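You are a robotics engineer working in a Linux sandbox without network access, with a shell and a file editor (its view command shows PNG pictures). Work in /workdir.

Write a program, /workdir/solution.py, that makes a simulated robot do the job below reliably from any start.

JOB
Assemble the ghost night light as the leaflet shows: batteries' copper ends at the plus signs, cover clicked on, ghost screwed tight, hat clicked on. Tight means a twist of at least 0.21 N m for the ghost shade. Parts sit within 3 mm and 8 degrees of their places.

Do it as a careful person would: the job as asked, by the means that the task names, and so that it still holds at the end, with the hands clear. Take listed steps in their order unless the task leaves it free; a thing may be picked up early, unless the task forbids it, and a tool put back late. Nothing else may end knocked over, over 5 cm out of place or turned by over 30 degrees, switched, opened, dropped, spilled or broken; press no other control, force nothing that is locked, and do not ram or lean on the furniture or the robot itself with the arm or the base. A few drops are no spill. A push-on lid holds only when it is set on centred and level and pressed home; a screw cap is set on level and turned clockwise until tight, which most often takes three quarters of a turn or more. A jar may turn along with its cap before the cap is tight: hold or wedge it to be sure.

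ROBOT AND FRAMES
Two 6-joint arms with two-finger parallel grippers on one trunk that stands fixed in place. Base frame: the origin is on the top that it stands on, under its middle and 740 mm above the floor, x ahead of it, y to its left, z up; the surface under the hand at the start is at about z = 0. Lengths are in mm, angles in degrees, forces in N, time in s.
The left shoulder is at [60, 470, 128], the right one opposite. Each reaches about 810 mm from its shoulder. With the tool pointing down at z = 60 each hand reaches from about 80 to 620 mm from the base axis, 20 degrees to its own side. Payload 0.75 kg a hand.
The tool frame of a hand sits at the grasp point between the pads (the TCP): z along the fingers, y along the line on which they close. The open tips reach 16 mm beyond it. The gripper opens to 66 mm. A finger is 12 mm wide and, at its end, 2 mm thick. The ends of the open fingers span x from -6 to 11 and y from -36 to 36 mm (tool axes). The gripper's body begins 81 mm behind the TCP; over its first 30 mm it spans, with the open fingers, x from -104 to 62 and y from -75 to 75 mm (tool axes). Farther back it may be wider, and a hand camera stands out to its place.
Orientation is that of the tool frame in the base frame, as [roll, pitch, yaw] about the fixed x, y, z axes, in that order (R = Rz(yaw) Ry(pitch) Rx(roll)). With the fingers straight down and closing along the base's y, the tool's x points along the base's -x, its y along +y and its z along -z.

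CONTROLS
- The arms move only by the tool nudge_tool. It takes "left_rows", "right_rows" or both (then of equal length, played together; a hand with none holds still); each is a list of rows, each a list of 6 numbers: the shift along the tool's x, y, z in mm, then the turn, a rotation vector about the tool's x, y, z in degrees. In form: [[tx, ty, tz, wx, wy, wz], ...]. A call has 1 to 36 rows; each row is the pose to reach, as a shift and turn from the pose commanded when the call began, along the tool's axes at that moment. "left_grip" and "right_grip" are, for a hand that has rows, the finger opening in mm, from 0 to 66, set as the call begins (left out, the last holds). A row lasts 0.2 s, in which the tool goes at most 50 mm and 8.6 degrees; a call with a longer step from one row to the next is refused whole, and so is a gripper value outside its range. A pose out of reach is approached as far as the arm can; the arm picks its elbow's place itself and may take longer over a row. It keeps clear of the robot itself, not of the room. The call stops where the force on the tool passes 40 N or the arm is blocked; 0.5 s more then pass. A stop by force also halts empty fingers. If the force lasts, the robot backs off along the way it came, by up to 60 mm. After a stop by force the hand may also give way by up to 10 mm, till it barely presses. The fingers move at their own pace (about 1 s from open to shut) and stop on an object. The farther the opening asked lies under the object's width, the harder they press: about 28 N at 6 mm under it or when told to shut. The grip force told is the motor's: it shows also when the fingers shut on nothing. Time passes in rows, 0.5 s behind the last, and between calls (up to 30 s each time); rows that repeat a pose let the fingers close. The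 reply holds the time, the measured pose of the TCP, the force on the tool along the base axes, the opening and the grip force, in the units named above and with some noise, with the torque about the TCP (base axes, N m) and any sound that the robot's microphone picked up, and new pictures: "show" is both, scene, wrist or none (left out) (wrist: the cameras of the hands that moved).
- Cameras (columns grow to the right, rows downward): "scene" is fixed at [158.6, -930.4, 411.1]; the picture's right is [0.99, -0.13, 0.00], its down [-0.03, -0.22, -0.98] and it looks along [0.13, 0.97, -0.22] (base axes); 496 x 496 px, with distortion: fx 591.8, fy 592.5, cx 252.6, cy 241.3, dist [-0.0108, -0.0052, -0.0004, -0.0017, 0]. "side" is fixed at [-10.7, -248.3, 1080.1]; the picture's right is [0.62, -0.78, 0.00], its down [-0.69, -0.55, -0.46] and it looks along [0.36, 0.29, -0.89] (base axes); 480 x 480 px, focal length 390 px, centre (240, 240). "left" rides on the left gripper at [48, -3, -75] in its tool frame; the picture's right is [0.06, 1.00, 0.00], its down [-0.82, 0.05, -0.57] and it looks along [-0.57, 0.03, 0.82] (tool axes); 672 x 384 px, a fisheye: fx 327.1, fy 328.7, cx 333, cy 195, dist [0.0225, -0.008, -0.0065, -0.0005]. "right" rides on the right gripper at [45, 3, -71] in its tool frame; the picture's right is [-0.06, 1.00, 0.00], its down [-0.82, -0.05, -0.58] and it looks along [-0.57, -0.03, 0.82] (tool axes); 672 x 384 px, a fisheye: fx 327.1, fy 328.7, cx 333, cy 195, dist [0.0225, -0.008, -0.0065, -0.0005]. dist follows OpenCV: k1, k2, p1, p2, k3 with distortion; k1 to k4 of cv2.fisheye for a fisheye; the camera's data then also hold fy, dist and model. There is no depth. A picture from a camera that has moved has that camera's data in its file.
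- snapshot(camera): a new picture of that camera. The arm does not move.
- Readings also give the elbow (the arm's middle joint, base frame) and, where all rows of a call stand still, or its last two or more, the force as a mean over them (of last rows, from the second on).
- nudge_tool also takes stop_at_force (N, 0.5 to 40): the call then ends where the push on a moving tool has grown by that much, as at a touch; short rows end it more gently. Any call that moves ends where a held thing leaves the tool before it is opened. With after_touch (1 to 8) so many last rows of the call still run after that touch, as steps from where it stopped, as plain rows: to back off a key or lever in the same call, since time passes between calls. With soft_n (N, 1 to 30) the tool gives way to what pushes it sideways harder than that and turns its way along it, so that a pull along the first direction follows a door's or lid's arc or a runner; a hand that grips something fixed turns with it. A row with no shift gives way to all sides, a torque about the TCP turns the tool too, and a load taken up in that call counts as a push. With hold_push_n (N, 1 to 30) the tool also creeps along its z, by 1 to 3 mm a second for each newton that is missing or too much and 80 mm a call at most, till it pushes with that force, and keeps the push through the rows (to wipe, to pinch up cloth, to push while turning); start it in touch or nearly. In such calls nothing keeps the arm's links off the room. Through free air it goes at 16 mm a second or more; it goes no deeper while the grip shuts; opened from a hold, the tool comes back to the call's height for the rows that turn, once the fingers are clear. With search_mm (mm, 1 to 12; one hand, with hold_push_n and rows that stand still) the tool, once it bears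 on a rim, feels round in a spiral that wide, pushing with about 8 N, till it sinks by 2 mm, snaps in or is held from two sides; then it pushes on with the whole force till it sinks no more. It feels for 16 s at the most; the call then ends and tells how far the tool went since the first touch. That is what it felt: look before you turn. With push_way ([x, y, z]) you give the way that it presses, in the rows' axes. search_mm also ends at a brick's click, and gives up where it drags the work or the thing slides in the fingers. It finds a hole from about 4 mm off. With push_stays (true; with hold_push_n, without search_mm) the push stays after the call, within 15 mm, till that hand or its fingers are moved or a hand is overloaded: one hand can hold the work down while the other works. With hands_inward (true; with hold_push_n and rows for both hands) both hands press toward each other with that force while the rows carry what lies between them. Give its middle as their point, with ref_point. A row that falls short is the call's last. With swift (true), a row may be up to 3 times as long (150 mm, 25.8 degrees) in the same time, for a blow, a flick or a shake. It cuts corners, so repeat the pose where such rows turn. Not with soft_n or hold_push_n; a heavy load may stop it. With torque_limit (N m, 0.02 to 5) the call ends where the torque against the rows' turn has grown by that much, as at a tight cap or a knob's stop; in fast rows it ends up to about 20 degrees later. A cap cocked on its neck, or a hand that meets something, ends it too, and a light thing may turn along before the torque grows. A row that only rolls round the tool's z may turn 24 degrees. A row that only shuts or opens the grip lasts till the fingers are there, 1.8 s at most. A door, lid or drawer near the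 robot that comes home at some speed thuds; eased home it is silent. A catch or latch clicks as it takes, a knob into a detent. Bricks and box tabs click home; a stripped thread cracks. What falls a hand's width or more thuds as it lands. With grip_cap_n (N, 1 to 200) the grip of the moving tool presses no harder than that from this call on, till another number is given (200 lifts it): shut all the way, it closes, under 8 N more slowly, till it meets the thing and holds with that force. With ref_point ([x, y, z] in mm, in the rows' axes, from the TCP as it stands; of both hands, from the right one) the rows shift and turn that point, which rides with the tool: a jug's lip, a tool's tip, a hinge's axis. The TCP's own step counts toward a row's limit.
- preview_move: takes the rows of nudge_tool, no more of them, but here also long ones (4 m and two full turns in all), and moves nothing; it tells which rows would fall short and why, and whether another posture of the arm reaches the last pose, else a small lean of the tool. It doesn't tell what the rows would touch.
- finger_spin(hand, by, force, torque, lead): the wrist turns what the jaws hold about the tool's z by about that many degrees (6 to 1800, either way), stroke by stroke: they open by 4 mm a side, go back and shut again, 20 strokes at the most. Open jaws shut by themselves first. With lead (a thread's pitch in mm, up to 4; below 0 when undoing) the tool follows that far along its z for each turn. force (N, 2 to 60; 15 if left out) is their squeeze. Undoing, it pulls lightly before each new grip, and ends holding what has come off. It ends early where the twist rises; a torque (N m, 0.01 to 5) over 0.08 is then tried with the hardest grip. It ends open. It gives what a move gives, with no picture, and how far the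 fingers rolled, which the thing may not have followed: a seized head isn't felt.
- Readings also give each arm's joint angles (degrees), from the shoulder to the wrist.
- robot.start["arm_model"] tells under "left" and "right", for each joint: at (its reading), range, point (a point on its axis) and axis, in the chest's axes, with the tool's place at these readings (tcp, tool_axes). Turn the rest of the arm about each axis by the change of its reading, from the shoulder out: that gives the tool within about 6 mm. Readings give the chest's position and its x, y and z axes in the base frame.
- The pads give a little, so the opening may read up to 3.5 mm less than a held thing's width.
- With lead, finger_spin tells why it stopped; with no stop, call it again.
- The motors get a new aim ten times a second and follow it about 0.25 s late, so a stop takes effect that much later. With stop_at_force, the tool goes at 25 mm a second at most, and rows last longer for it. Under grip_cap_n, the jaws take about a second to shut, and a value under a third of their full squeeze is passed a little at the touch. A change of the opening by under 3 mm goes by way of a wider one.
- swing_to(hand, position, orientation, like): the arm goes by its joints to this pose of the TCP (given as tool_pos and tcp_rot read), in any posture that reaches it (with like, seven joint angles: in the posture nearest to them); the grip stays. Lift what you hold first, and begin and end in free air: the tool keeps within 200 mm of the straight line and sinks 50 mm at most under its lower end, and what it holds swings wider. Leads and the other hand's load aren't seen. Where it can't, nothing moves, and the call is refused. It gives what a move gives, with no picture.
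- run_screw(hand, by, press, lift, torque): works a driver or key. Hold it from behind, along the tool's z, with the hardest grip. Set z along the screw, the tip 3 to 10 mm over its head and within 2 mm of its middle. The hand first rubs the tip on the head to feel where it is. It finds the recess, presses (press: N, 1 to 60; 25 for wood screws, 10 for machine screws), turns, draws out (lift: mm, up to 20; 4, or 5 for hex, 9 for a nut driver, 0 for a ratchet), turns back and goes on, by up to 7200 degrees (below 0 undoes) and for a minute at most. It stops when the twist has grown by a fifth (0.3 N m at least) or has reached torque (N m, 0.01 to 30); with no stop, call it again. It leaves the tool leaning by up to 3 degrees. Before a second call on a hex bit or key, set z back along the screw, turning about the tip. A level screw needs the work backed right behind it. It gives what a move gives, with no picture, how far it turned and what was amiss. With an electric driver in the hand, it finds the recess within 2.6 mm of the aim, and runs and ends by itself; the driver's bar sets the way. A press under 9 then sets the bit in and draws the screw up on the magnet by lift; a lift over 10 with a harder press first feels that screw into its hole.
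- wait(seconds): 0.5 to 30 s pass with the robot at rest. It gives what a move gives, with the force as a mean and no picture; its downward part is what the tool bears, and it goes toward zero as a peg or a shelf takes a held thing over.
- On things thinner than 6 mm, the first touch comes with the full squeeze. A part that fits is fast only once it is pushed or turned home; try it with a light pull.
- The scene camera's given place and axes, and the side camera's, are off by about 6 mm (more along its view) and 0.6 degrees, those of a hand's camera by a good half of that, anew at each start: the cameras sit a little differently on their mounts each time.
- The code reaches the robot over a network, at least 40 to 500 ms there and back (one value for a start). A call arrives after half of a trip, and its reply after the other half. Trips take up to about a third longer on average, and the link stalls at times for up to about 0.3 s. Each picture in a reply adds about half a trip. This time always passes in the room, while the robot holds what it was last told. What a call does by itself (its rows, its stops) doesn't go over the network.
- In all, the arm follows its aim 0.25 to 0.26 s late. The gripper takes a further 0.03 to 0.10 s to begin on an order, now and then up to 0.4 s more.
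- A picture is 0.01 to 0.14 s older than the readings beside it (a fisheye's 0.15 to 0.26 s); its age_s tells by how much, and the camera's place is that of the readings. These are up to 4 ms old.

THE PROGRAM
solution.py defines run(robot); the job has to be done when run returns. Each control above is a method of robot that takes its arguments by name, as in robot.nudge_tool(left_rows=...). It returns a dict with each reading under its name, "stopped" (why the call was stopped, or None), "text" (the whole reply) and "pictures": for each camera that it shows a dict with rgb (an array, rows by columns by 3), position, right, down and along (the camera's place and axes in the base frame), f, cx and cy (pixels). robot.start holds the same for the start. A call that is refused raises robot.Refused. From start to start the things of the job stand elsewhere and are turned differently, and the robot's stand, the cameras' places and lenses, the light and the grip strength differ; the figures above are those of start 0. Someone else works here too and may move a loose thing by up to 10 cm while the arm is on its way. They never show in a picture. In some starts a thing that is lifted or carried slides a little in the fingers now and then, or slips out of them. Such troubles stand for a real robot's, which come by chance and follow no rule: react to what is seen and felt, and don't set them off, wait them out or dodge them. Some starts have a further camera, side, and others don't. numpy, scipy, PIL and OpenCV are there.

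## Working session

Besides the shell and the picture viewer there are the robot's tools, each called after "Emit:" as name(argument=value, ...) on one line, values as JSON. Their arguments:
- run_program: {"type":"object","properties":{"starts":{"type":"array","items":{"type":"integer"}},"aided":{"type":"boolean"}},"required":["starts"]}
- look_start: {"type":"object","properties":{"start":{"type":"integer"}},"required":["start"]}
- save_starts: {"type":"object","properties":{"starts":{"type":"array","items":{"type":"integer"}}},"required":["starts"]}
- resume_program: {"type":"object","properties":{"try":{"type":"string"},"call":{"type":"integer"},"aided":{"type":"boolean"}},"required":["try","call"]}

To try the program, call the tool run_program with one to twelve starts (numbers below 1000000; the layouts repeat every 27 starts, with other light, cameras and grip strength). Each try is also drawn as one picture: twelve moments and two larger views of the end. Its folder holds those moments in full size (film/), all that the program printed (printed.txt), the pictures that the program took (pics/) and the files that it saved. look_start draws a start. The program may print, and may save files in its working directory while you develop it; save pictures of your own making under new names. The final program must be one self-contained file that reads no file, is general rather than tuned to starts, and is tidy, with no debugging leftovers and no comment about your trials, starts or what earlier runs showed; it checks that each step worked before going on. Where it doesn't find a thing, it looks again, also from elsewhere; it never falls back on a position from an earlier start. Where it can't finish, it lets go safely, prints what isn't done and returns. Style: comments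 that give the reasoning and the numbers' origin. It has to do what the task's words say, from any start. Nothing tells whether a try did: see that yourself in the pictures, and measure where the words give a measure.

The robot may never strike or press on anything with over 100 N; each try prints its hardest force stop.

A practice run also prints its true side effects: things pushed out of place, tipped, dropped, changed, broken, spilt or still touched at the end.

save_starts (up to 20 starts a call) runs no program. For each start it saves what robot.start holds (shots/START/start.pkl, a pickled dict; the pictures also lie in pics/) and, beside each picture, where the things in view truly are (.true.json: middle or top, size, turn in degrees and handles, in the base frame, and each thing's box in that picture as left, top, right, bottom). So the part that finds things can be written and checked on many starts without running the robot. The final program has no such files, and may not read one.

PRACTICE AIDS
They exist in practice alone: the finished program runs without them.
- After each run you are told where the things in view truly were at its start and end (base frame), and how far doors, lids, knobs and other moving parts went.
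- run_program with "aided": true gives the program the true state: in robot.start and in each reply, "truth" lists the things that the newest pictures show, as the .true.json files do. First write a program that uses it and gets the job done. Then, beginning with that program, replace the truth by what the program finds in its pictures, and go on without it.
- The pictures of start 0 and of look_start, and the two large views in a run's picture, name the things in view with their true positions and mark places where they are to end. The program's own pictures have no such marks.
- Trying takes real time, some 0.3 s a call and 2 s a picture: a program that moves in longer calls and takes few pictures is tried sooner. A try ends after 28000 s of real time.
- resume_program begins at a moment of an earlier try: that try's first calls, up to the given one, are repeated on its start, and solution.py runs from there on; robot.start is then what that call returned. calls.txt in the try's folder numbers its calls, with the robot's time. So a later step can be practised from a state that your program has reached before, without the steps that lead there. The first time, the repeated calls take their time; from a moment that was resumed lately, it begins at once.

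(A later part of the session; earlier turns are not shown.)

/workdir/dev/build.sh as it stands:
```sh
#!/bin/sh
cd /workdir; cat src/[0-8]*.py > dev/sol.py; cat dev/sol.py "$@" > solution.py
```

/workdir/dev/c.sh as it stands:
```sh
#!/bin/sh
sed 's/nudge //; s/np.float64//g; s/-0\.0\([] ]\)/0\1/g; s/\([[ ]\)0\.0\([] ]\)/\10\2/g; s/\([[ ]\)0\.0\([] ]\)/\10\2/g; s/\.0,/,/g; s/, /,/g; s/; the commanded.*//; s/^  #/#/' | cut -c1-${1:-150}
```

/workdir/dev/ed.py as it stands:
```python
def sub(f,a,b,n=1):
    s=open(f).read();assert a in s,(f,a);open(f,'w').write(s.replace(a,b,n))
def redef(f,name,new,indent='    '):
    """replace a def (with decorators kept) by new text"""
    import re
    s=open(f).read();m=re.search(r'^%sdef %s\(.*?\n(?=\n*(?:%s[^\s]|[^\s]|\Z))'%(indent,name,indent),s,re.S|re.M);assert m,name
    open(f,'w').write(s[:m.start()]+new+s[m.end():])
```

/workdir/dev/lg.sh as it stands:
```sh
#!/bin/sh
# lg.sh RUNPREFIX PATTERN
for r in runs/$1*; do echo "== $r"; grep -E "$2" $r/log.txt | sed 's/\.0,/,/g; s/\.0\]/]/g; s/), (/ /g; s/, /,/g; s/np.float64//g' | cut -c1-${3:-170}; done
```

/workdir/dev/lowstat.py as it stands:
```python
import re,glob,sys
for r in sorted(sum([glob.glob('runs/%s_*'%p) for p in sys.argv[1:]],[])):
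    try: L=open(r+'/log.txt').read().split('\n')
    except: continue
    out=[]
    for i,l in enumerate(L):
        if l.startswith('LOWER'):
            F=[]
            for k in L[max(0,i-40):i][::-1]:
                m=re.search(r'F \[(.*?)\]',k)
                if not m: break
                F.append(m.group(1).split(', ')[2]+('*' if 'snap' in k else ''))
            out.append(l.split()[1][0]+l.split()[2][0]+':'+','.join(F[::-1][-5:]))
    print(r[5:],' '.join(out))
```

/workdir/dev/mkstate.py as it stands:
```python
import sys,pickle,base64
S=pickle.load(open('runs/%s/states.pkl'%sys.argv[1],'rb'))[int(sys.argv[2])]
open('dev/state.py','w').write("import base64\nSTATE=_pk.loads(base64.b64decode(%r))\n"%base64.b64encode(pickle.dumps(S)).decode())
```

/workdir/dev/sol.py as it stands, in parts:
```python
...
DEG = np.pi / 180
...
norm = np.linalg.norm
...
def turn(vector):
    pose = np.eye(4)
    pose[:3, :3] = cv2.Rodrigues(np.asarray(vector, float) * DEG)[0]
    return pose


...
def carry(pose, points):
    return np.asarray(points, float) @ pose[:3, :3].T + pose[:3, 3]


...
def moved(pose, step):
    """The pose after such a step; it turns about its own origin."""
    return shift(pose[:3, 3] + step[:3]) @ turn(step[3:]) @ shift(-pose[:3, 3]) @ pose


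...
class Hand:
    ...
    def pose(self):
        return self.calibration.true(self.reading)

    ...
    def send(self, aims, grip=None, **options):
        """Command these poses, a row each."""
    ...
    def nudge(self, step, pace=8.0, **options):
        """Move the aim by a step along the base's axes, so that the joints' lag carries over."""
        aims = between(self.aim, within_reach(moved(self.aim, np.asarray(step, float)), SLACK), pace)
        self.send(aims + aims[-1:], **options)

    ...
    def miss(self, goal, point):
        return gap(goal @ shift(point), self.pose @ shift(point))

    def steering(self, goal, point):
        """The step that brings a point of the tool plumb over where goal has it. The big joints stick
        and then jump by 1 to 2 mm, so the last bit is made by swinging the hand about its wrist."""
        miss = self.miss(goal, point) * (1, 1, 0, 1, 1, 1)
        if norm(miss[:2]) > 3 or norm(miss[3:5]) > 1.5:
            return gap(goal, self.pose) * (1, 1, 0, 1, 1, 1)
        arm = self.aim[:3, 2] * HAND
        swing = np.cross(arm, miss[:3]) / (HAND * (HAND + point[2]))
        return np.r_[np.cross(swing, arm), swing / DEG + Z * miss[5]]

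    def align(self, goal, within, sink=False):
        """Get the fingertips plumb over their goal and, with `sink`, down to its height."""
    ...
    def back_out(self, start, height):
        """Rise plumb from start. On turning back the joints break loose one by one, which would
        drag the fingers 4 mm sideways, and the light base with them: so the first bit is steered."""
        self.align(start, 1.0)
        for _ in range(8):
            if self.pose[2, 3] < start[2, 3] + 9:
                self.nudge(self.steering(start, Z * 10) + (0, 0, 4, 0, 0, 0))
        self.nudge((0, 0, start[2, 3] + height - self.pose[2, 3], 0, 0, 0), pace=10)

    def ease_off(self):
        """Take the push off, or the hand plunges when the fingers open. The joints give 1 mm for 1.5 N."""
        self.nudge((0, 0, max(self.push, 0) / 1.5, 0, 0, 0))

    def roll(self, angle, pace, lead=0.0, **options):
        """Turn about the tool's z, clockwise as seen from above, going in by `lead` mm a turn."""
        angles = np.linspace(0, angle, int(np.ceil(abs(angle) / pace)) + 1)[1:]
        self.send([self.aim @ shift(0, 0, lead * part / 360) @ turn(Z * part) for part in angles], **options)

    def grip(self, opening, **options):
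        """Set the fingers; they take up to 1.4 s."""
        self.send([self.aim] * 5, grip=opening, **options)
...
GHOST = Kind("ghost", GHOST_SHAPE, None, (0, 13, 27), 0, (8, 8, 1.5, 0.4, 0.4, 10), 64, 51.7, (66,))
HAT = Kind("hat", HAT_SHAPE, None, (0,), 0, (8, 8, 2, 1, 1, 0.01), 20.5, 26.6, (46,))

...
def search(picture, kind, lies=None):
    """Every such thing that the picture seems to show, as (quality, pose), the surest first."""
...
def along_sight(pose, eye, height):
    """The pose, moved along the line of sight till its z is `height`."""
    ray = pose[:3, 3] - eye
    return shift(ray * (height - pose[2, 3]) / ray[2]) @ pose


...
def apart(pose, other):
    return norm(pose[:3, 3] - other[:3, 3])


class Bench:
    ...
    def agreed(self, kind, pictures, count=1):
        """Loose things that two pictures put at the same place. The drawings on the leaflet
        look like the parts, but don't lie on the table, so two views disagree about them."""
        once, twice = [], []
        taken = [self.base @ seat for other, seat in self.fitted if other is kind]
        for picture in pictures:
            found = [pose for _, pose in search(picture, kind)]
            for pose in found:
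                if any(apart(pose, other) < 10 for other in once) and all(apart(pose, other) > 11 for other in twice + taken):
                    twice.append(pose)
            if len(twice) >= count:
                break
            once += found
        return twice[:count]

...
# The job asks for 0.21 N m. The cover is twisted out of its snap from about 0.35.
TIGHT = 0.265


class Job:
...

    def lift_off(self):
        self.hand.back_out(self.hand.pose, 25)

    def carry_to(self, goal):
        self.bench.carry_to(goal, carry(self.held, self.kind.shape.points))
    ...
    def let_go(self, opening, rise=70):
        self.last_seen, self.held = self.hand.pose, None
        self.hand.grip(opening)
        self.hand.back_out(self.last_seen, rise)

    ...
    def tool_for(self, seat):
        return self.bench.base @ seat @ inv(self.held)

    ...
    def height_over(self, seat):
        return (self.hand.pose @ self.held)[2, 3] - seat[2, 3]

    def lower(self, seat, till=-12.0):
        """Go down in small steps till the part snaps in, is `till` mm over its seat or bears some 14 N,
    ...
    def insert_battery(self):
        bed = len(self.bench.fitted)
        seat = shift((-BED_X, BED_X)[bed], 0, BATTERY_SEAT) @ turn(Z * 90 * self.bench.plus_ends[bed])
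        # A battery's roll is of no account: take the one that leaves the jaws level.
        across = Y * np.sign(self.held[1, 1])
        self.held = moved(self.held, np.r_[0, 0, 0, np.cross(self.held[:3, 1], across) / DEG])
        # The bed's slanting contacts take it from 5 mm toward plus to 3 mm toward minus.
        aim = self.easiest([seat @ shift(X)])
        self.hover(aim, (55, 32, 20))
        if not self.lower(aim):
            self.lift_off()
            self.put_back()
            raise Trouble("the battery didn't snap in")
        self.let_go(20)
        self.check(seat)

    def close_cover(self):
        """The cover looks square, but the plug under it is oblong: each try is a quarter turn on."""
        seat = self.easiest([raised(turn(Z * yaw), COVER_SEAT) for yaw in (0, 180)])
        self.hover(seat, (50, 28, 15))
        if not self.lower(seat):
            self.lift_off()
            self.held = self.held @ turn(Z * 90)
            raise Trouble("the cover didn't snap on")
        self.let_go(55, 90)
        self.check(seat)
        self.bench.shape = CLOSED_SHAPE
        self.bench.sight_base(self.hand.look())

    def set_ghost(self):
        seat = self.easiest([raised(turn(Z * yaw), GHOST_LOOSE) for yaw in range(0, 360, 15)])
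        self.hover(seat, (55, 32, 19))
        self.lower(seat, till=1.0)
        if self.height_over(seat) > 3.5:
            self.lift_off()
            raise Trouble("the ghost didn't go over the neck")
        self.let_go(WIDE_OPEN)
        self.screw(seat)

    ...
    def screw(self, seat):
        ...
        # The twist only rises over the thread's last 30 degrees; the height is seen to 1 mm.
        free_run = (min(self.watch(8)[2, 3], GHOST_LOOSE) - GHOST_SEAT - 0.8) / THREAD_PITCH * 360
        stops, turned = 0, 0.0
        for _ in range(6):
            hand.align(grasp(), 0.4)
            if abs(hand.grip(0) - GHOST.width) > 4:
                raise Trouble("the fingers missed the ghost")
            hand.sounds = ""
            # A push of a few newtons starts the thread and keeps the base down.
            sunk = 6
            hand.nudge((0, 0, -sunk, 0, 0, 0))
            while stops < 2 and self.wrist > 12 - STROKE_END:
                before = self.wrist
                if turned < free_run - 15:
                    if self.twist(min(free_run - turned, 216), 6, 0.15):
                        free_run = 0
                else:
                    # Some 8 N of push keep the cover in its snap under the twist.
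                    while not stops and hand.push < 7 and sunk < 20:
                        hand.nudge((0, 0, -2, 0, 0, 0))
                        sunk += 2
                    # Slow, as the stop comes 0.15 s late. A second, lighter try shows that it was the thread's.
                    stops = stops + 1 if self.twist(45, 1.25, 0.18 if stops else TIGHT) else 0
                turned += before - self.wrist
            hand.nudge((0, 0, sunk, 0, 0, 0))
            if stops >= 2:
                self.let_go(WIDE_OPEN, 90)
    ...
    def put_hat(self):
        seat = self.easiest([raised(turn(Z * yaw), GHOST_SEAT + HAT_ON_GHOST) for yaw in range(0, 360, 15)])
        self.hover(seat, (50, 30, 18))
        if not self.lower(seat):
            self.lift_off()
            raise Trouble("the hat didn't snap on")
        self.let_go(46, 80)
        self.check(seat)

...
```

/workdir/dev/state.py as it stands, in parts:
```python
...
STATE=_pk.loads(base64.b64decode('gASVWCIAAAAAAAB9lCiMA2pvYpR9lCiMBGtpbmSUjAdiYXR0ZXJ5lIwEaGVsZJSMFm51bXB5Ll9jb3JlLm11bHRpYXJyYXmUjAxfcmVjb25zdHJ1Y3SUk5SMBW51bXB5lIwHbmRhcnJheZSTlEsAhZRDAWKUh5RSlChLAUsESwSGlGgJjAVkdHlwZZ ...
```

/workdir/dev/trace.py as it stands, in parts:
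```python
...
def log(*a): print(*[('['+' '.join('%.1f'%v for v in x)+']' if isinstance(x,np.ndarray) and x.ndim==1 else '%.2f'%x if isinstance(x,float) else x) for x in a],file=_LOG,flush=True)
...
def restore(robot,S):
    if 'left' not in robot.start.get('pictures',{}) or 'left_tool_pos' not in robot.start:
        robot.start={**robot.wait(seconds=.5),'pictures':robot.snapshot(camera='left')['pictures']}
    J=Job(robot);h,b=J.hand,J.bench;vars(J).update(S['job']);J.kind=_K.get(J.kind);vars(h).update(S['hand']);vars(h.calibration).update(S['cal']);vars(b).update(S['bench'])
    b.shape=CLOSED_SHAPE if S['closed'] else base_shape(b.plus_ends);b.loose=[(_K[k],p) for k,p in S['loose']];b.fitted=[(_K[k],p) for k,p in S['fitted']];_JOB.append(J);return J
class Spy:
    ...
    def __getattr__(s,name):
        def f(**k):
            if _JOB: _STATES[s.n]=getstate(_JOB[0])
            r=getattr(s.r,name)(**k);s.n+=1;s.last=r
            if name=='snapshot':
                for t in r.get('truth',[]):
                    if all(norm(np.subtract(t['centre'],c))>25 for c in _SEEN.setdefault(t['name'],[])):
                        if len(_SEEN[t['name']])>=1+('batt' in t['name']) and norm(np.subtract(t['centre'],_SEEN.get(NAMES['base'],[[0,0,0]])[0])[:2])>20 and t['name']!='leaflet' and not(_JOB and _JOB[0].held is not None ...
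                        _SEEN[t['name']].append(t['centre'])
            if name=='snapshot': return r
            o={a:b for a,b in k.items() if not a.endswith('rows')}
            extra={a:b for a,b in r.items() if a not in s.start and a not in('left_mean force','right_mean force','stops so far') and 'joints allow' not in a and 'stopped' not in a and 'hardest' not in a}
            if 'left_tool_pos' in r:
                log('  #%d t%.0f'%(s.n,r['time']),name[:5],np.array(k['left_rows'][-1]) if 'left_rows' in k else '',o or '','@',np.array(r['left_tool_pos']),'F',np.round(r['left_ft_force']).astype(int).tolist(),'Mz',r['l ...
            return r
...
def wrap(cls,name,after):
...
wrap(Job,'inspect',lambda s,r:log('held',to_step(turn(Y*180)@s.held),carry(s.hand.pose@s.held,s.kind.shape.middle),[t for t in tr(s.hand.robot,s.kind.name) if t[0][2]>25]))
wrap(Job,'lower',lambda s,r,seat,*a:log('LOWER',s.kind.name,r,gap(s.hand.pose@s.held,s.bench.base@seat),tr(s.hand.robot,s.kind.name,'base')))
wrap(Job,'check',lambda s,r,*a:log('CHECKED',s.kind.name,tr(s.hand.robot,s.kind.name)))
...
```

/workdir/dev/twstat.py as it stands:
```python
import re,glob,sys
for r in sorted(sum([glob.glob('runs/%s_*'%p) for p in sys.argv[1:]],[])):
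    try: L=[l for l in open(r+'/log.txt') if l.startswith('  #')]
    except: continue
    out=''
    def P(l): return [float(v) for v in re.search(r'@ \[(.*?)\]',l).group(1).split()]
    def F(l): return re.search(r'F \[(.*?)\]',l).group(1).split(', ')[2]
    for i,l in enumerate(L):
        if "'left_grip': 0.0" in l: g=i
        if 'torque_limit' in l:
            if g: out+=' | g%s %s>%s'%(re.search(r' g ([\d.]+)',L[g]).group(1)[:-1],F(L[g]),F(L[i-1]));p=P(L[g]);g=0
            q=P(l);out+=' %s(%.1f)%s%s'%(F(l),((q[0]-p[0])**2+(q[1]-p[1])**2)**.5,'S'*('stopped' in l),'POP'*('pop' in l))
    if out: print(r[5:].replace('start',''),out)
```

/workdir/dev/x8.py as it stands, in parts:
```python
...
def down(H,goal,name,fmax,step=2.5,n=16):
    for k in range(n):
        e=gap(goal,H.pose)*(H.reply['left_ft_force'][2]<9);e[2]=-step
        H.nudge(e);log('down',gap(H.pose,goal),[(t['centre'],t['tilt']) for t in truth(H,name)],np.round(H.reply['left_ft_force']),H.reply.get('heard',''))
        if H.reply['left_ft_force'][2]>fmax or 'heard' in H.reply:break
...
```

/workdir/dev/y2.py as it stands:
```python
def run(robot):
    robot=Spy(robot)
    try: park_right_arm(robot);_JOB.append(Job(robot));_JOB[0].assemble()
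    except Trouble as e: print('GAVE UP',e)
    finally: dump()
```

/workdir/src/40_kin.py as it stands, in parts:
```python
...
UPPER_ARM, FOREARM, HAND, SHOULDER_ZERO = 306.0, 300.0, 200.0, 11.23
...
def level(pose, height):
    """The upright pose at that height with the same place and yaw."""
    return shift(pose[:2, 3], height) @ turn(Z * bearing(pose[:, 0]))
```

```bash
cd /workdir
cat > /tmp/e.py <<'E'
from ed import *
K,H,P,B,G,J=['src/%s.py'%n for n in('40_kin','50_hand','60_parts','65_bench','68_grasp','70_job')]
sub(H,'''        self.align(start, 1.0)
''','')
sub(H,'norm(miss[3:5]) > 1.5','norm(miss[3:5]) > 2.5')
redef(H,'ease_off','''    def ease_off(self):
        """Take the push off, and a little more than the friction's share: else the fingertips drag what
        they bear on as they open. The joints give 1 mm for 2 N."""
        self.nudge((0, 0, max(self.push + 7, 0) / 2, 0, 0, 0))

    def stir(self, goal, point):
        """Swing a point of the tool over where goal has it, and round that in a spiral."""
        middle = self.miss(goal, point)[:3] * (1, 1, 0)
        offsets = [carry(turn(Z * 45 * row), X * 3.5 * np.sin(row * np.pi / 24)) for row in range(25)]
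        self.send([moved(self.aim, self.swing(middle + offset, point)) for offset in offsets])
''')
sub(H,'''        arm = self.aim[:3, 2] * HAND
        swing = np.cross(arm, miss[:3]) / (HAND * (HAND + point[2]))
        return np.r_[np.cross(swing, arm), swing / DEG + Z * miss[5]]
''','''        return self.swing(miss[:3], point) + miss * (0, 0, 0, 0, 0, 1)
''')
sub(H,'''    def steering(self''','''    def swing(self, offset, point):
        """The step that turns the hand about its wrist so that a point of the tool moves by offset."""
        arm = self.aim[:3, 2] * HAND
        angle = np.cross(arm, offset) / (HAND * (HAND + point[2]))
        return np.r_[np.cross(angle, arm), angle / DEG]

    def steering(self''')
sub(P,'20.5, 26.6','21, 26.6')
redef(J,'lower','''    def lower(self, seat, push, till=-12.0):
        """Go down in small steps till the part snaps in, bears `push` N or is `till` mm over
        its seat. True if it snapped."""
        hand = self.hand
        while "snap" not in hand.sounds and self.height_over(seat) > till and hand.push < push and hand.lag < 16:
            # Once the part bears on something, steering would only build up a push to the side.
            free = self.height_over(seat) > 4 and hand.push < 4
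            hand.nudge(hand.steering(self.tool_for(seat), self.held[:3, 3]) * 0.8 * free + (0, 0, -2, 0, 0, 0))
        return "snap" in hand.sounds

    def snap_in(self, seat, push, stir=False):
        """Press the part home, or lift it off again. The snaps take half of the `push` allowed."""
        hand = self.hand
        hand.sounds = ""
        if stir and not self.lower(seat, 4) and self.height_over(seat) > 2:
            hand.stir(self.tool_for(seat), self.held[:3, 3])
        self.lower(seat, push)
        hand.ease_off()
        if "snap" not in hand.sounds:
            hand.back_out(hand.pose, 25)
        return "snap" in hand.sounds
''')
sub(J,'''    def lift_off(self):
        self.hand.back_out(self.hand.pose, 25)

''','')
sub(J,'''        if not self.lower(aim):
            self.lift_off()
''','''        if not self.snap_in(aim, 14):
''')
sub(J,'''        if not self.lower(seat):
            self.lift_off()
            self.held''','''        if not self.snap_in(seat, 14, stir=True):
            self.held''')
sub(J,'''        if not self.lower(seat):
            self.lift_off()
''','''        if not self.snap_in(seat, 8):
''')
sub(J,'''        self.lower(seat, till=1.0)
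        if self.height_over(seat) > 3.5:
            self.lift_off()
''','''        # The neck goes 6 mm into the ghost before the threads meet. It sinks the last bit by itself, and so sits level.
        self.hand.sounds = ""
        self.lower(seat, 5, till=2.5)
        self.hand.ease_off()
        if self.height_over(seat) > 4.5:
            self.hand.back_out(self.hand.pose, 25)
''')
sub(J,'self.let_go(46, 80)','self.let_go(38, 80)')
sub(J,'''            # A push of a few newtons starts the thread and keeps the base down.
            sunk = 6
            hand.nudge((0, 0, -sunk, 0, 0, 0))
''','''            sunk = 0
''')
sub(J,'hand.push < 7 and sunk < 20','hand.push < PUSH and sunk < 20')
sub(J,'TIGHT = 0.265','TIGHT = 0.265\nPUSH = -99')
sub(B,'''            found = [pose for _, pose in search(picture, kind)]
''','''            found = [pose for _, pose in search(picture, kind)
                     if all(apart(along_sight(pose, picture.pose[:3, 3], seat[2, 3]), seat) > 9 for seat in taken)]
''')
sub(B,'twice + taken','twice')
sub('dev/trace.py',"'Mz',r['left_moment'][2]","'M',np.round(np.array(r['left_moment'])*100).astype(int).tolist()")
sub('dev/trace.py',"wrap(Job,'lower',","wrap(Job,'snap_in',")
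E
./py /tmp/e.py && dev/build.sh dev/trace.py dev/y2.py
```

```text
(no output)
```

Emit:
run_program(starts=[1,9,7,15,17,19], aided=true)

```text
start 1: the program ran to its end; ended at 528 s after 361 calls; force stops 0; side effects: none; picture: runs/028_start1/film.png
truly, at the start (base frame, mm): green battery middle [167.0, 162.0, 7.0], turned -120.0 degrees; green battery middle [251.0, 382.0, 7.0], turned 48.0 degrees; bulb cover middle [442.0, 400.0, 11.0], turned 24.0 degrees; ghost shade middle [474.0, -18.0, 48.0], turned -148.0 degrees; witch hat middle [351.0, 54.0, 23.0], turned -93.0 degrees; eyeball stopper middle [261.0, -359.0, 25.0], turned -90.0 degrees; potion stand middle [366.0, -297.0, 10.0], turned -90.0 degrees; pumpkin stopper middle [261.0, -315.0, 26.0], turned -90.0 degrees; leaflet middle [645.0, -297.0, 133.0], turned -90.0 degrees; oval potion bottle middle [261.0, -212.0, 35.0], turned -110.0 degrees; night light base middle [361.0, 183.0, 15.0], turned -90.0 degrees; round potion bottle middle [416.0, -132.0, 35.0], turned -70.0 degrees; six-sided potion bottle middle [261.0, -137.0, 35.0], turned -75.0 degrees; square potion bottle middle [341.0, -92.0, 35.0], turned -115.0 degrees; leaflet middle [651.0, 204.0, 133.0], turned -92.0 degrees
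truly, at the end (base frame, mm): green battery middle [346.0, 183.0, 17.0], turned -90.0 degrees; green battery middle [376.0, 183.0, 17.0], turned -91.0 degrees; bulb cover middle [360.0, 183.0, 37.0], turned 89.0 degrees; ghost shade middle [360.0, 183.0, 83.0], turned -137.0 degrees; witch hat middle [360.0, 183.0, 147.0], turned -77.0 degrees; night light base middle [361.0, 183.0, 15.0], turned -91.0 degrees; eyeball stopper middle [261.0, -359.0, 25.0], turned -90.0 degrees; potion stand middle [366.0, -297.0, 10.0], turned -90.0 degrees; pumpkin stopper middle [261.0, -315.0, 26.0], turned -90.0 degrees; leaflet middle [651.0, 204.0, 133.0], turned -92.0 degrees; leaflet middle [645.0, -297.0, 133.0], turned -90.0 degrees; square potion bottle middle [341.0, -92.0, 35.0], turned -115.0 degrees; oval potion bottle middle [261.0, -212.0, 35.0], turned -110.0 degrees; round potion bottle middle [416.0, -132.0, 35.0], turned -70.0 degrees; six-sided potion bottle middle [261.0, -137.0, 35.0], turned -75.0 degrees

start 9: the program ran to its end; ended at 391 s after 280 calls; force stops 0; side effects: none; picture: runs/028_start9/film.png
truly, at the start (base frame, mm): green battery middle [149.0, 31.0, 7.0], turned -82.0 degrees; green battery middle [413.0, 51.0, 7.0], turned 72.0 degrees; bulb cover middle [380.0, 339.0, 11.0], turned -84.0 degrees; ghost shade middle [187.0, 293.0, 48.0], turned -2.0 degrees; witch hat middle [260.0, 25.0, 23.0], turned -132.0 degrees; eyeball stopper middle [261.0, -359.0, 25.0], turned -90.0 degrees; potion stand middle [366.0, -297.0, 10.0], turned -90.0 degrees; pumpkin stopper middle [261.0, -315.0, 26.0], turned -90.0 degrees; leaflet middle [645.0, -297.0, 133.0], turned -90.0 degrees; oval potion bottle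 middle [261.0, -212.0, 35.0], turned -110.0 degrees; night light base middle [361.0, 183.0, 15.0], turned -90.0 degrees; round potion bottle middle [416.0, -132.0, 35.0], turned -70.0 degrees; six-sided potion bottle middle [261.0, -137.0, 35.0], turned -75.0 degrees; square potion bottle middle [341.0, -92.0, 35.0], turned -115.0 degrees
truly, at the end (base frame, mm): green battery middle [377.0, 183.0, 16.0], turned -90.0 degrees; green battery middle [347.0, 183.0, 17.0], turned -89.0 degrees; bulb cover middle [361.0, 183.0, 36.0], turned -90.0 degrees; ghost shade middle [181.0, 256.0, 27.0], turned -157.0 degrees; witch hat middle [260.0, 25.0, 23.0], turned -132.0 degrees; night light base middle [361.0, 183.0, 15.0], turned -90.0 degrees; eyeball stopper middle [261.0, -359.0, 25.0], turned -90.0 degrees; square potion bottle middle [341.0, -92.0, 35.0], turned -115.0 degrees; potion stand middle [366.0, -297.0, 10.0], turned -90.0 degrees; six-sided potion bottle middle [261.0, -137.0, 35.0], turned -75.0 degrees; pumpkin stopper middle [261.0, -315.0, 26.0], turned -90.0 degrees; round potion bottle middle [416.0, -132.0, 35.0], turned -70.0 degrees; leaflet middle [645.0, -297.0, 133.0], turned -90.0 degrees; oval potion bottle middle [261.0, -212.0, 35.0], turned -110.0 degrees; leaflet middle [670.0, 147.0, 133.0], turned -86.0 degrees
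GAVE UP no loose ghost is to be seen

start 7: the program ran to its end; ended at 460 s after 282 calls; force stops 0; side effects: none; picture: runs/028_start7/film.png
truly, at the start (base frame, mm): green battery middle [504.0, 324.0, 7.0], turned 85.0 degrees; green battery middle [275.0, 258.0, 7.0], turned 135.0 degrees; bulb cover middle [416.0, 368.0, 11.0], turned 159.0 degrees; ghost shade middle [471.0, 114.0, 48.0], turned -157.0 degrees; witch hat middle [183.0, 69.0, 23.0], turned -67.0 degrees; square potion bottle middle [341.0, -42.0, 35.0], turned -115.0 degrees; six-sided potion bottle middle [261.0, -87.0, 35.0], turned -75.0 degrees; round potion bottle middle [416.0, -82.0, 35.0], turned -70.0 degrees; oval potion bottle middle [261.0, -162.0, 35.0], turned -110.0 degrees; night light base middle [361.0, 233.0, 15.0], turned -90.0 degrees; leaflet middle [650.0, 308.0, 133.0], turned -85.0 degrees; pumpkin stopper middle [261.0, -265.0, 26.0], turned -90.0 degrees; potion stand middle [366.0, -247.0, 10.0], turned -90.0 degrees; eyeball stopper middle [261.0, -310.0, 25.0], turned -90.0 degrees
truly, at the end (base frame, mm): green battery middle [346.0, 233.0, 17.0], turned -92.0 degrees; green battery middle [376.0, 233.0, 18.0], turned -91.0 degrees; bulb cover middle [361.0, 233.0, 37.0], turned -91.0 degrees; ghost shade middle [361.0, 233.0, 83.0], turned 0.0 degrees; witch hat middle [361.0, 233.0, 147.0], turned -37.0 degrees; night light base middle [361.0, 233.0, 15.0], turned -91.0 degrees; eyeball stopper middle [261.0, -310.0, 25.0], turned -90.0 degrees; pumpkin stopper middle [261.0, -265.0, 26.0], turned -90.0 degrees; potion stand middle [366.0, -247.0, 10.0], turned -90.0 degrees; leaflet middle [650.0, 308.0, 133.0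], turned -85.0 degrees; oval potion bottle middle [261.0, -162.0, 35.0], turned -110.0 degrees; square potion bottle middle [341.0, -42.0, 35.0], turned -115.0 degrees; round potion bottle middle [416.0, -82.0, 35.0], turned -70.0 degrees; six-sided potion bottle middle [261.0, -87.0, 35.0], turned -75.0 degrees; leaflet middle [645.0, -247.0, 133.0], turned -90.0 degrees

start 15: the program ran to its end; ended at 446 s after 267 calls; force stops 0; side effects: none; picture: runs/028_start15/film.png
truly, at the start (base frame, mm): green battery middle [205.0, 70.0, 7.0], turned 174.0 degrees; green battery middle [256.0, 226.0, 7.0], turned 103.0 degrees; bulb cover middle [387.0, 398.0, 11.0], turned -57.0 degrees; ghost shade middle [499.0, 80.0, 48.0], turned -97.0 degrees; witch hat middle [309.0, 35.0, 23.0], turned -162.0 degrees; eyeball stopper middle [261.0, -359.0, 25.0], turned -90.0 degrees; potion stand middle [366.0, -297.0, 10.0], turned -90.0 degrees; pumpkin stopper middle [261.0, -315.0, 26.0], turned -90.0 degrees; night light base middle [361.0, 183.0, 15.0], turned -90.0 degrees; leaflet middle [645.0, -297.0, 133.0], turned -90.0 degrees; oval potion bottle middle [261.0, -212.0, 35.0], turned -110.0 degrees; round potion bottle middle [416.0, -132.0, 35.0], turned -70.0 degrees; six-sided potion bottle middle [261.0, -137.0, 35.0], turned -75.0 degrees; leaflet middle [658.0, 193.0, 133.0], turned -92.0 degrees; square potion bottle middle [341.0, -92.0, 35.0], turned -115.0 degrees
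truly, at the end (base frame, mm): green battery middle [346.0, 183.0, 17.0], turned -91.0 degrees; green battery middle [376.0, 183.0, 17.0], turned -91.0 degrees; bulb cover middle [361.0, 183.0, 36.0], turned -91.0 degrees; ghost shade middle [361.0, 183.0, 82.0], turned -95.0 degrees; witch hat middle [361.0, 183.0, 146.0], turned -148.0 degrees; night light base middle [361.0, 183.0, 15.0], turned -91.0 degrees; eyeball stopper middle [261.0, -359.0, 25.0], turned -90.0 degrees; potion stand middle [366.0, -297.0, 10.0], turned -90.0 degrees; pumpkin stopper middle [261.0, -315.0, 26.0], turned -90.0 degrees; leaflet middle [658.0, 193.0, 133.0], turned -92.0 degrees; leaflet middle [645.0, -297.0, 133.0], turned -90.0 degrees; square potion bottle middle [341.0, -92.0, 35.0], turned -115.0 degrees; oval potion bottle middle [261.0, -212.0, 35.0], turned -110.0 degrees; round potion bottle middle [416.0, -132.0, 35.0], turned -70.0 degrees; six-sided potion bottle middle [261.0, -137.0, 35.0], turned -75.0 degrees

start 17: the program ran to its end; ended at 377 s after 259 calls; force stops 0; side effects: none; picture: runs/028_start17/film.png
truly, at the start (base frame, mm): green battery middle [197.0, 252.0, 7.0], turned -73.0 degrees; green battery middle [239.0, 146.0, 7.0], turned -12.0 degrees; bulb cover middle [389.0, 379.0, 11.0], turned 111.0 degrees; ghost shade middle [480.0, 178.0, 48.0], turned -52.0 degrees; witch hat middle [369.0, 75.0, 23.0], turned 98.0 degrees; eyeball stopper middle [261.0, -359.0, 25.0], turned -90.0 degrees; potion stand middle [366.0, -297.0, 10.0], turned -90.0 degrees; pumpkin stopper middle [261.0, -315.0, 26.0], turned -90.0 degrees; leaflet middle [645.0, -297.0, 133.0], turned -90.0 degrees; oval potion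 bottle middle [261.0, -212.0, 35.0], turned -110.0 degrees; round potion bottle middle [416.0, -132.0, 35.0], turned -70.0 degrees; night light base middle [361.0, 183.0, 15.0], turned -90.0 degrees; six-sided potion bottle middle [261.0, -137.0, 35.0], turned -75.0 degrees; square potion bottle middle [341.0, -92.0, 35.0], turned -115.0 degrees
truly, at the end (base frame, mm): green battery middle [376.0, 183.0, 17.0], turned -89.0 degrees; green battery middle [346.0, 183.0, 18.0], turned -89.0 degrees; bulb cover middle [360.0, 183.0, 37.0], turned 90.0 degrees; ghost shade middle [360.0, 183.0, 83.0], turned 93.0 degrees; witch hat middle [360.0, 183.0, 147.0], turned -171.0 degrees; night light base middle [361.0, 183.0, 15.0], turned -90.0 degrees; eyeball stopper middle [261.0, -359.0, 25.0], turned -90.0 degrees; potion stand middle [366.0, -297.0, 10.0], turned -90.0 degrees; pumpkin stopper middle [261.0, -315.0, 26.0], turned -90.0 degrees; leaflet middle [645.0, -297.0, 133.0], turned -90.0 degrees; leaflet middle [662.0, 185.0, 133.0], turned -88.0 degrees; square potion bottle middle [341.0, -92.0, 35.0], turned -115.0 degrees; oval potion bottle middle [261.0, -212.0, 35.0], turned -110.0 degrees; round potion bottle middle [416.0, -132.0, 35.0], turned -70.0 degrees; six-sided potion bottle middle [261.0, -137.0, 35.0], turned -75.0 degrees

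start 19: the program ran to its end; ended at 513 s after 292 calls; force stops 0; side effects: none; picture: runs/028_start19/film.png
truly, at the start (base frame, mm): green battery middle [377.0, 304.0, 7.0], turned -54.0 degrees; green battery middle [492.0, 223.0, 7.0], turned -11.0 degrees; bulb cover middle [456.0, 431.0, 11.0], turned 127.0 degrees; ghost shade middle [375.0, 36.0, 48.0], turned 129.0 degrees; witch hat middle [149.0, 176.0, 23.0], turned -98.0 degrees; eyeball stopper middle [261.0, -359.0, 25.0], turned -90.0 degrees; potion stand middle [366.0, -297.0, 10.0], turned -90.0 degrees; pumpkin stopper middle [261.0, -315.0, 26.0], turned -90.0 degrees; night light base middle [361.0, 183.0, 15.0], turned -90.0 degrees; leaflet middle [645.0, -297.0, 133.0], turned -90.0 degrees; oval potion bottle middle [261.0, -212.0, 35.0], turned -110.0 degrees; round potion bottle middle [416.0, -132.0, 35.0], turned -70.0 degrees; six-sided potion bottle middle [261.0, -137.0, 35.0], turned -75.0 degrees; leaflet middle [637.0, 181.0, 133.0], turned -90.0 degrees; square potion bottle middle [341.0, -92.0, 35.0], turned -115.0 degrees
truly, at the end (base frame, mm): green battery middle [347.0, 182.0, 17.0], turned -90.0 degrees; green battery middle [377.0, 182.0, 17.0], turned -91.0 degrees; bulb cover middle [362.0, 182.0, 37.0], turned -91.0 degrees; ghost shade middle [362.0, 182.0, 83.0], turned 137.0 degrees; witch hat middle [362.0, 182.0, 147.0], turned -65.0 degrees; night light base middle [362.0, 182.0, 15.0], turned -90.0 degrees; eyeball stopper middle [261.0, -359.0, 25.0], turned -90.0 degrees; potion stand middle [366.0, -297.0, 10.0], turned -90.0 degrees; pumpkin stopper middle [261.0, -315.0, 26.0], turned -90.0 degrees; leaflet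 middle [637.0, 181.0, 133.0], turned -90.0 degrees; leaflet middle [645.0, -297.0, 133.0], turned -90.0 degrees; square potion bottle middle [341.0, -92.0, 35.0], turned -115.0 degrees; oval potion bottle middle [261.0, -212.0, 35.0], turned -110.0 degrees; round potion bottle middle [416.0, -132.0, 35.0], turned -70.0 degrees; six-sided potion bottle middle [261.0, -137.0, 35.0], turned -75.0 degrees
```

```bash
cd /workdir && dev/lg.sh 028 'TROUBLE|GAVE|LOCATE|MOVED' 100; ./py dev/lowstat.py 028; ./py dev/twstat.py 028; grep -c pop runs/028*/log.txt | tr '\n' ' '
```

```text
== runs/028_start1
TROUBLE in insert_battery the battery didn't snap in
LOCATE battery [254.9 380.5 5.5 0.8 -1.9 47.6]
TROUBLE in close_cover the cover didn't snap on
== runs/028_start15
== runs/028_start17
== runs/028_start19
MOVED #29 green battery [464,285,7] -11.00 148
TROUBLE in fetch the battery isn't where it was
LOCATE battery [387.9 310.6 5.4 0.0 0.1 -53.6]
LOCATE battery [475.2 293.3 5.4 0.5 3.8 -10.2]
== runs/028_start7
MOVED #27 green battery [459,298,7] 85.00 134
TROUBLE in fetch the battery isn't where it was
LOCATE battery [467.6 296.4 5.7 1.5 -1.5 86.9]
== runs/028_start9
MOVED #26 green battery [485,87,7] 118.00 42
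TROUBLE in fetch the battery isn't where it was
LOCATE battery [490.9 77.1 6.5 1.0 -0.6 119]
TROUBLE in insert_battery the battery didn't snap in
LOCATE battery [491.8 79.6 6.2 0.9 -0.5 118.4]
TROUBLE in set_ghost stopped in row 14 (left hand): the held thing left the tool; the commanded pose
MOVED #256 ghost shade [181,256,27] -157.00 95
TROUBLE in locate no loose ghost is to be seen
028_start1 bT:10,11,10,13*,-1 bF:-7,-9,-9,-9,-8 bT:15,16,16,16*,3 cF:-7,-8,-10,-10,-10 cT:5,6,12,12*,0 hT:4,5,5,8*,-4
028_start15 bT:7,9,10,10*,0 bT:8,10,10,10*,0 cT:6,5,7,9*,0 hT:4,4,5,6*,-2
028_start17 bT:8,10,11,11*,0 bT:14,16,18,19*,0 cT:6,11,5,5*,3 hT:5,5,7,10*,-2
028_start19 bT:10,14,16,16*,2 bT:8,10,11,11*,0 cT:7,6,10,11*,-2 hT:6,5,7,7*,0
028_start7 bT:9,10,11,13*,-3 bT:9,10,10,12*,-2 cT:5,7,12,3*,-3 hT:5,5,6,7*,-3
028_start9 bF:-7,-9,-9,-10,-9 bT:9,11,10,11*,1 bT:10,10,12,12*,1 cT:6,7,7,9*,1
028_1  | g51.5 7>7 6(0.7) 6(1.0) | g51.5 6>6 5(2.2)POP 4(1.4) | g51.8 4>4 1(1.7) -1(2.8)S -2(3.0)S
028_15  | g50.3 5>5 8(1.0) 3(0.5) | g51.1 2>2 1(0.9) 5(0.6) | g52.3 2>2 0(0.4) -2(0.4)S -2(0.7)SPOP
028_17  | g52.2 0>0 9(1.9) 1(1.6) | g52.5 -1>-1 4(1.3) 2(0.9) | g51.4 5>5 3(0.5) -2(0.7)SPOP -2(0.4)S
028_19  | g50.5 0>0 2(1.9) 3(1.3) | g50.8 2>2 2(1.4) 5(0.6) | g52.1 0>0 8(0.8) 1(1.6)SPOP 0(0.7)S
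028_7  | g50.4 8>8 3(0.3) 2(0.3) | g51.2 4>4 7(1.9) 8(1.5) | g52.4 6>6 2(0.3) 0(0.6)S -2(0.4)SPOP
runs/028_start1/log.txt:3 runs/028_start15/log.txt:2 runs/028_start17/log.txt:3 runs/028_start19/log.txt:3 runs/028_start7/log.txt:2 runs/028_start9/log.txt:0 
```

```bash
cd /workdir && grep -B1 "twist True (45, 1.25, 0.18)" runs/027_start9/log.txt runs/028_start17/log.txt | cut -c1-60; cat > dev/z1.py <<'E'
def run(robot):
    robot=Spy(robot);J=restore(robot,STATE);h=J.hand
    def T(tag):
        r=robot.snapshot(camera='scene');log('T',tag,[(t['name'][:5],t['centre'],t['yaw'],t['tilt']) for t in r['truth'] if t['name'] in('night light base','bulb cover','green battery')])
    T('start')
    while h.push<12: h.nudge((0,0,-3,0,0,0))
    T('pressed')
    h.ease_off();s=h.pose
    for up in (2.5,7):
        while h.pose[2,3]<s[2,3]+up: h.nudge(h.steering(s,Z*70)*.7+(0,0,2,0,0,0))
        T('up')
        h.sounds=''
        while h.push<12 and 'snap' not in h.sounds: h.nudge(h.steering(s,Z*70)*.7*(h.push<4)+(0,0,-3,0,0,0))
        T('down');h.ease_off()
E
./py dev/mkstate.py 027_start9 $(grep -B1 "twist True (45, 1.25, 0.18)" runs/027_start9/log.txt | head -1 | sed 's/ *#//; s/ .*//'); dev/build.sh dev/trace.py dev/state.py dev/z1.py
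```

```text
runs/027_start9/log.txt-  #283 t414 nudge [-1.2 -3.3 5.7 0.4
runs/027_start9/log.txt:twist True (45, 1.25, 0.18) [] [([36
--
runs/028_start17/log.txt-  #210 t316 nudge [2.2 1.1 0.3 0.1 
runs/028_start17/log.txt:twist True (45, 1.25, 0.18) ['pop']
```

Emit:
resume_program(try="027_start9", call=283, aided=true)

```text
start 9: the program ran to its end; ended at 442 s after 34 calls; force stops 0; side effects: nl ghost is still touched; picture: runs/029_start9/film.png
truly, at the start (base frame, mm): green battery middle [149.0, 31.0, 7.0], turned -82.0 degrees; green battery middle [413.0, 51.0, 7.0], turned 72.0 degrees; bulb cover middle [380.0, 339.0, 11.0], turned -84.0 degrees; ghost shade middle [187.0, 293.0, 48.0], turned -2.0 degrees; witch hat middle [260.0, 25.0, 23.0], turned -132.0 degrees; eyeball stopper middle [261.0, -359.0, 25.0], turned -90.0 degrees; potion stand middle [366.0, -297.0, 10.0], turned -90.0 degrees; pumpkin stopper middle [261.0, -315.0, 26.0], turned -90.0 degrees; leaflet middle [645.0, -297.0, 133.0], turned -90.0 degrees; oval potion bottle middle [261.0, -212.0, 35.0], turned -110.0 degrees; night light base middle [361.0, 183.0, 15.0], turned -90.0 degrees; round potion bottle middle [416.0, -132.0, 35.0], turned -70.0 degrees; six-sided potion bottle middle [261.0, -137.0, 35.0], turned -75.0 degrees; square potion bottle middle [341.0, -92.0, 35.0], turned -115.0 degrees
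truly, at the end (base frame, mm): green battery middle [376.0, 183.0, 17.0], turned -90.0 degrees; green battery middle [346.0, 183.0, 16.0], turned -89.0 degrees; bulb cover middle [359.0, 183.0, 40.0], turned -90.0 degrees; ghost shade middle [360.0, 183.0, 86.0], turned 15.0 degrees; witch hat middle [260.0, 25.0, 23.0], turned -132.0 degrees; night light base middle [361.0, 183.0, 15.0], turned -90.0 degrees; eyeball stopper middle [261.0, -359.0, 25.0], turned -90.0 degrees; potion stand middle [366.0, -297.0, 10.0], turned -90.0 degrees; pumpkin stopper middle [261.0, -315.0, 26.0], turned -90.0 degrees; square potion bottle middle [341.0, -92.0, 35.0], turned -115.0 degrees; leaflet middle [670.0, 147.0, 133.0], turned -86.0 degrees; leaflet middle [645.0, -297.0, 133.0], turned -90.0 degrees; round potion bottle middle [416.0, -132.0, 35.0], turned -70.0 degrees; oval potion bottle middle [261.0, -212.0, 35.0], turned -110.0 degrees; six-sided potion bottle middle [261.0, -137.0, 35.0], turned -75.0 degrees
```

```bash
cd /workdir && ./py dev/mkstate.py 028_start17 210; dev/build.sh dev/trace.py dev/state.py dev/z1.py
```

```text
(no output)
```

Emit:
resume_program(try="028_start17", call=210, aided=true)

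```text
start 17: the program ran to its end; ended at 351 s after 40 calls; force stops 0; side effects: nl ghost is still touched; picture: runs/030_start17/film.png
truly, at the start (base frame, mm): green battery middle [197.0, 252.0, 7.0], turned -73.0 degrees; green battery middle [239.0, 146.0, 7.0], turned -12.0 degrees; bulb cover middle [389.0, 379.0, 11.0], turned 111.0 degrees; ghost shade middle [480.0, 178.0, 48.0], turned -52.0 degrees; witch hat middle [369.0, 75.0, 23.0], turned 98.0 degrees; eyeball stopper middle [261.0, -359.0, 25.0], turned -90.0 degrees; potion stand middle [366.0, -297.0, 10.0], turned -90.0 degrees; pumpkin stopper middle [261.0, -315.0, 26.0], turned -90.0 degrees; leaflet middle [645.0, -297.0, 133.0], turned -90.0 degrees; oval potion bottle middle [261.0, -212.0, 35.0], turned -110.0 degrees; round potion bottle middle [416.0, -132.0, 35.0], turned -70.0 degrees; night light base middle [361.0, 183.0, 15.0], turned -90.0 degrees; six-sided potion bottle middle [261.0, -137.0, 35.0], turned -75.0 degrees; square potion bottle middle [341.0, -92.0, 35.0], turned -115.0 degrees
truly, at the end (base frame, mm): green battery middle [376.0, 183.0, 17.0], turned -89.0 degrees; green battery middle [346.0, 183.0, 18.0], turned -89.0 degrees; bulb cover middle [360.0, 183.0, 36.0], turned 90.0 degrees; ghost shade middle [360.0, 183.0, 82.0], turned 93.0 degrees; witch hat middle [369.0, 75.0, 23.0], turned 98.0 degrees; night light base middle [361.0, 183.0, 15.0], turned -90.0 degrees; eyeball stopper middle [261.0, -359.0, 25.0], turned -90.0 degrees; potion stand middle [366.0, -297.0, 10.0], turned -90.0 degrees; pumpkin stopper middle [261.0, -315.0, 26.0], turned -90.0 degrees; square potion bottle middle [341.0, -92.0, 35.0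], turned -115.0 degrees; leaflet middle [662.0, 185.0, 133.0], turned -88.0 degrees; leaflet middle [645.0, -297.0, 133.0], turned -90.0 degrees; round potion bottle middle [416.0, -132.0, 35.0], turned -70.0 degrees; six-sided potion bottle middle [261.0, -137.0, 35.0], turned -75.0 degrees; oval potion bottle middle [261.0, -212.0, 35.0], turned -110.0 degrees
```

```bash
cd /workdir && cat > dev/zs.py <<'E'
import re,sys
for r in sys.argv[1:]:
    o=''
    for l in open(r+'/log.txt'):
        m=re.search(r'@ \[\S+ \S+ (\S+)\] F \[\S+ \S+ (\S+)\]',l);h=re.search(r"'heard': '(.*?)'",l)
        o+=' %s/%s%s'%(m.group(1),m.group(2),' <'+h.group(1)+'>' if h else '') if m else '\n'+l.replace('.0','').replace(', ',',')
    print('==',r,o)
E
./py dev/zs.py runs/029* runs/030*
```

```text
== runs/029_start9  104.0/10
T start [('green',[377,182,17],-90,10),('green',[347,182,16],-90,13),('bulb ',[362,182,36],-90,0),('night',[362,182,15],-90,0)]
 103.9/18
T pressed [('green',[377,182,17],-90,10),('green',[347,182,16],-90,13),('bulb ',[362,182,36],-90,0),('night',[362,182,15],-90,0)]
 104.9/-2 105.3/-6 106.6/-6 106.8/-7 108.4/-7
T up [('green',[377,182,17],-90,10),('green',[347,182,16],-90,13),('bulb ',[363,182,41],-90,0),('night',[362,182,15],-90,0)]
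 108.6/0 108.6/4 108.5/6 108.3/14 108.3/16 108.2/19
T down [('green',[377,182,17],-90,10),('green',[347,182,16],-90,13),('bulb ',[365,180,41],-90,1),('night',[362,182,15],-90,0)]
 108.4/-1 108.3/-4 109.4/-4 111.0/-4 111.2/-4 111.9/-7
T up [('green',[377,183,17],-90,10),('green',[346,183,16],-89,13),('bulb ',[361,182,44],-90,0),('night',[361,183,15],-90,0)]
 112.2/-3 112.1/2 110.8/4 110.1/4 108.3/5 107.9/16 107.8/19
T down [('green',[377,183,17],-90,10),('green',[347,183,16],-90,13),('bulb ',[362,181,40],-90,1),('night',[361,183,15],-90,0)]
 107.9/0
== runs/030_start17  96.2/5
T start [('green',[376,183,17],-89,4),('green',[346,183,18],-89,1),('bulb ',[361,182,36],90,0),('night',[361,183,15],-90,0)]
 96.1/12 96.2/13 96.0/17 95.8/21
T pressed [('green',[376,182,17],-89,4),('green',[346,182,18],-89,1),('bulb ',[361,182,36],90,0),('night',[361,182,15],-90,0)]
 96.1/-4 96.3/-7 98.0/-7 99.0/-5
T up [('green',[375,183,18],-89,4),('green',[345,183,18],-89,1),('bulb ',[360,183,39],90,1),('night',[360,183,16],-90,1)]
 99.1/0 99.1/3 97.7/6 96.0/13 95.9/19
T down [('green',[376,182,17],-89,5),('green',[346,182,18],-89,1),('bulb ',[361,182,36],90,0),('night',[361,182,15],-90,0)]
 96.2/-2 97.9/-7 99.4/-6 100.0/-5 101.0/-6 101.6/-6 102.7/-2 103.0/-7 104.2/-8
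T up [('green',[376,183,17],-89,5),('green',[346,183,18],-89,1),('bulb ',[360,183,44],90,1),('night',[360,183,15],-90,0)]
 104.5/-3 104.6/1 100.6/1 98.8/1 98.7/2 97.3/4 96.3/12 96.4/12 96.2/18
T down [('green',[376,183,17],-89,5),('green',[346,183,18],-89,1),('bulb ',[361,182,36],90,0),('night',[361,183,15],-90,0)]
 96.4/-4
```

```bash
cd /workdir && dev/lg.sh '028_start[17]' 'CHECKED (batt|cover)' 110; grep -B7 -A3 -m1 "pop" runs/028_start17/log.txt | dev/c.sh 150; grep -B3 -A1 -m1 "pop" runs/028_start1/log.txt | dev/c.sh 130; ls runs | head -60 | tr '\n' ' '
```

```text
== runs/028_start1
CHECKED battery [([346,183,18],-89,4 [251,382,7],48,114)]
CHECKED battery [([346,183,18],-89,4 [376,183,17],-91,124)]
CHECKED cover [([360,184,36],90,0)]
== runs/028_start15
CHECKED battery [([346,182,17],-90,12 [256,226,7],103,0)]
CHECKED battery [([346,182,17],-90,12 [376,182,17],-90,10)]
CHECKED cover [([361,183,36],-90,0)]
== runs/028_start17
CHECKED battery [([197,252,7],-73,0 [346,182,18],-89,1)]
CHECKED battery [([376,183,18],-89,4 [346,183,18],-89,1)]
CHECKED cover [([360,183,36],90,0)]
== runs/028_start19
CHECKED battery [([346,183,18],-90,11 [464,285,7],-11,148)]
CHECKED battery [([346,182,18],-90,12 [376,182,17],-91,147)]
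CHECKED cover [([361,183,36],-89,0)]
== runs/028_start7
CHECKED battery [([346,233,17],-91,134 [275,258,7],135,0)]
CHECKED battery [([346,232,17],-91,134 [376,232,18],-90,1)]
CHECKED cover [([361,233,36],-90,0)]
#201 t291 [0 0 0 0 0 37.9]  @ [358.6 180.9 97.5] F [2,-2,2] M [-7,1,0] g 65.90  
#202 t292 [0.3 0 0 -0.1 -0.1 2.4]  @ [358.5 181.0 97.4] F [0,0,2] M [17,19,0] g 65.90  
#203 t293 [0.4 0 0 0 0.1 0.3]  @ [358.5 180.9 97.4] F [0,1,1] M [15,14,-3] g 65.90  
#204 t295 [0 0 0 0 0 0] {'left_grip': 0.0} @ [359.1 181.1 97.0] F [3,-1,5] M [14,42,-7] g 51.40  
#205 t303 [0 0 0.5 0 0 45.0] {'torque_limit': 0.265} @ [358.6 180.9 96.8] F [0,1,3] M [3,12,8] g 51.40  
#206 t304 [0 0 0 0 0 -1.3]  @ [358.4 181.1 96.9] F [-7,6,0] M [-37,-24,1] g 51.40  
twist False (45,1.25,0.265) [] [([361,183,36.0],90,0),([361,183,83.0],114,0)]
#207 t312 [0 0 0.5 0 0 45.0] {'torque_limit': 0.265} @ [358.5 181.4 96.6] F [-1,1,-2] M [-27,-31,-6] g 51.40 stopped in row 21 (left hand): the torque
#208 t313 [2.2 0.9 0.3 0.2 0.6 -0.7]  @ [358.5 180.9 96.6] F [8,-6,6] M [41,13,-10] g 51.40  
twist True (45,1.25,0.265) ['pop'] [([361,182,36.0],90,0),([361,182,82.0],93,0)]
#209 t315 [0 0 0.5 0 0 45.0] {'torque_limit': 0.18} @ [358.7 181.2 96.6] F [-2,3,-2] M [-23,-24,-7] g 51.40 stopped in row 4 (left hand): the torque g
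#299 t417 [0 -0.9 0 0.2 0 -0.5]  @ [357.9 185.2 102.3] F [-2,1,0] M [-14,-18,2] g 66.10  
#300 t418 [0.1 -0.8 0 0.2 0.1 -0.3]  @ [358.9 186.7 102.3] F [-6,6,0] M [-29,-19,5] g 66.10  
#301 t420 [0 0 0 0 0 0] {'left_grip': 0.0} @ [359.3 187.1 102.1] F [5,-2,6] M [19,43,-2] g 51.50  
#302 t432 [0 0 2.4 0 0 -144.0] {'torque_limit': 0.15} @ [360.1 185.0 101.5] F [4,-4,5] M [19,17,10] g 51.30  {'heard': 'pop'}
#303 t433 [0 0 0 0 0 -1.4]  @ [360.0 185.0 101.4] F [-4,3,0] M [-30,-43,-6] g 51.30  
003_start26 004_start0 005_start0 005_start1 005_start10 005_start3 005_start5 006_start10 006_start12 007_start3 008_start13 008_start5 009_start5 010_start5 011_start5 012_start10 013_start8 013_start9 014_start1 014_start11 014_start14 014_start2 014_start20 014_start23 014_start4 014_start6 014_start7 014_start8 015_start7 016_start7 017_start7 018_start7 019_start0 019_start1 019_start2 020_start2 020_start23 020_start26 020_start6 021_start23 021_start3 021_start5 022_start3 023_start3 024_start3 025_start3 026_start1 026_start10 026_start11 026_start12 026_start13 026_start2 026_start4 026_start6 026_start8 026_start9 027_start1 027_start11 027_start14 027_start15 
```

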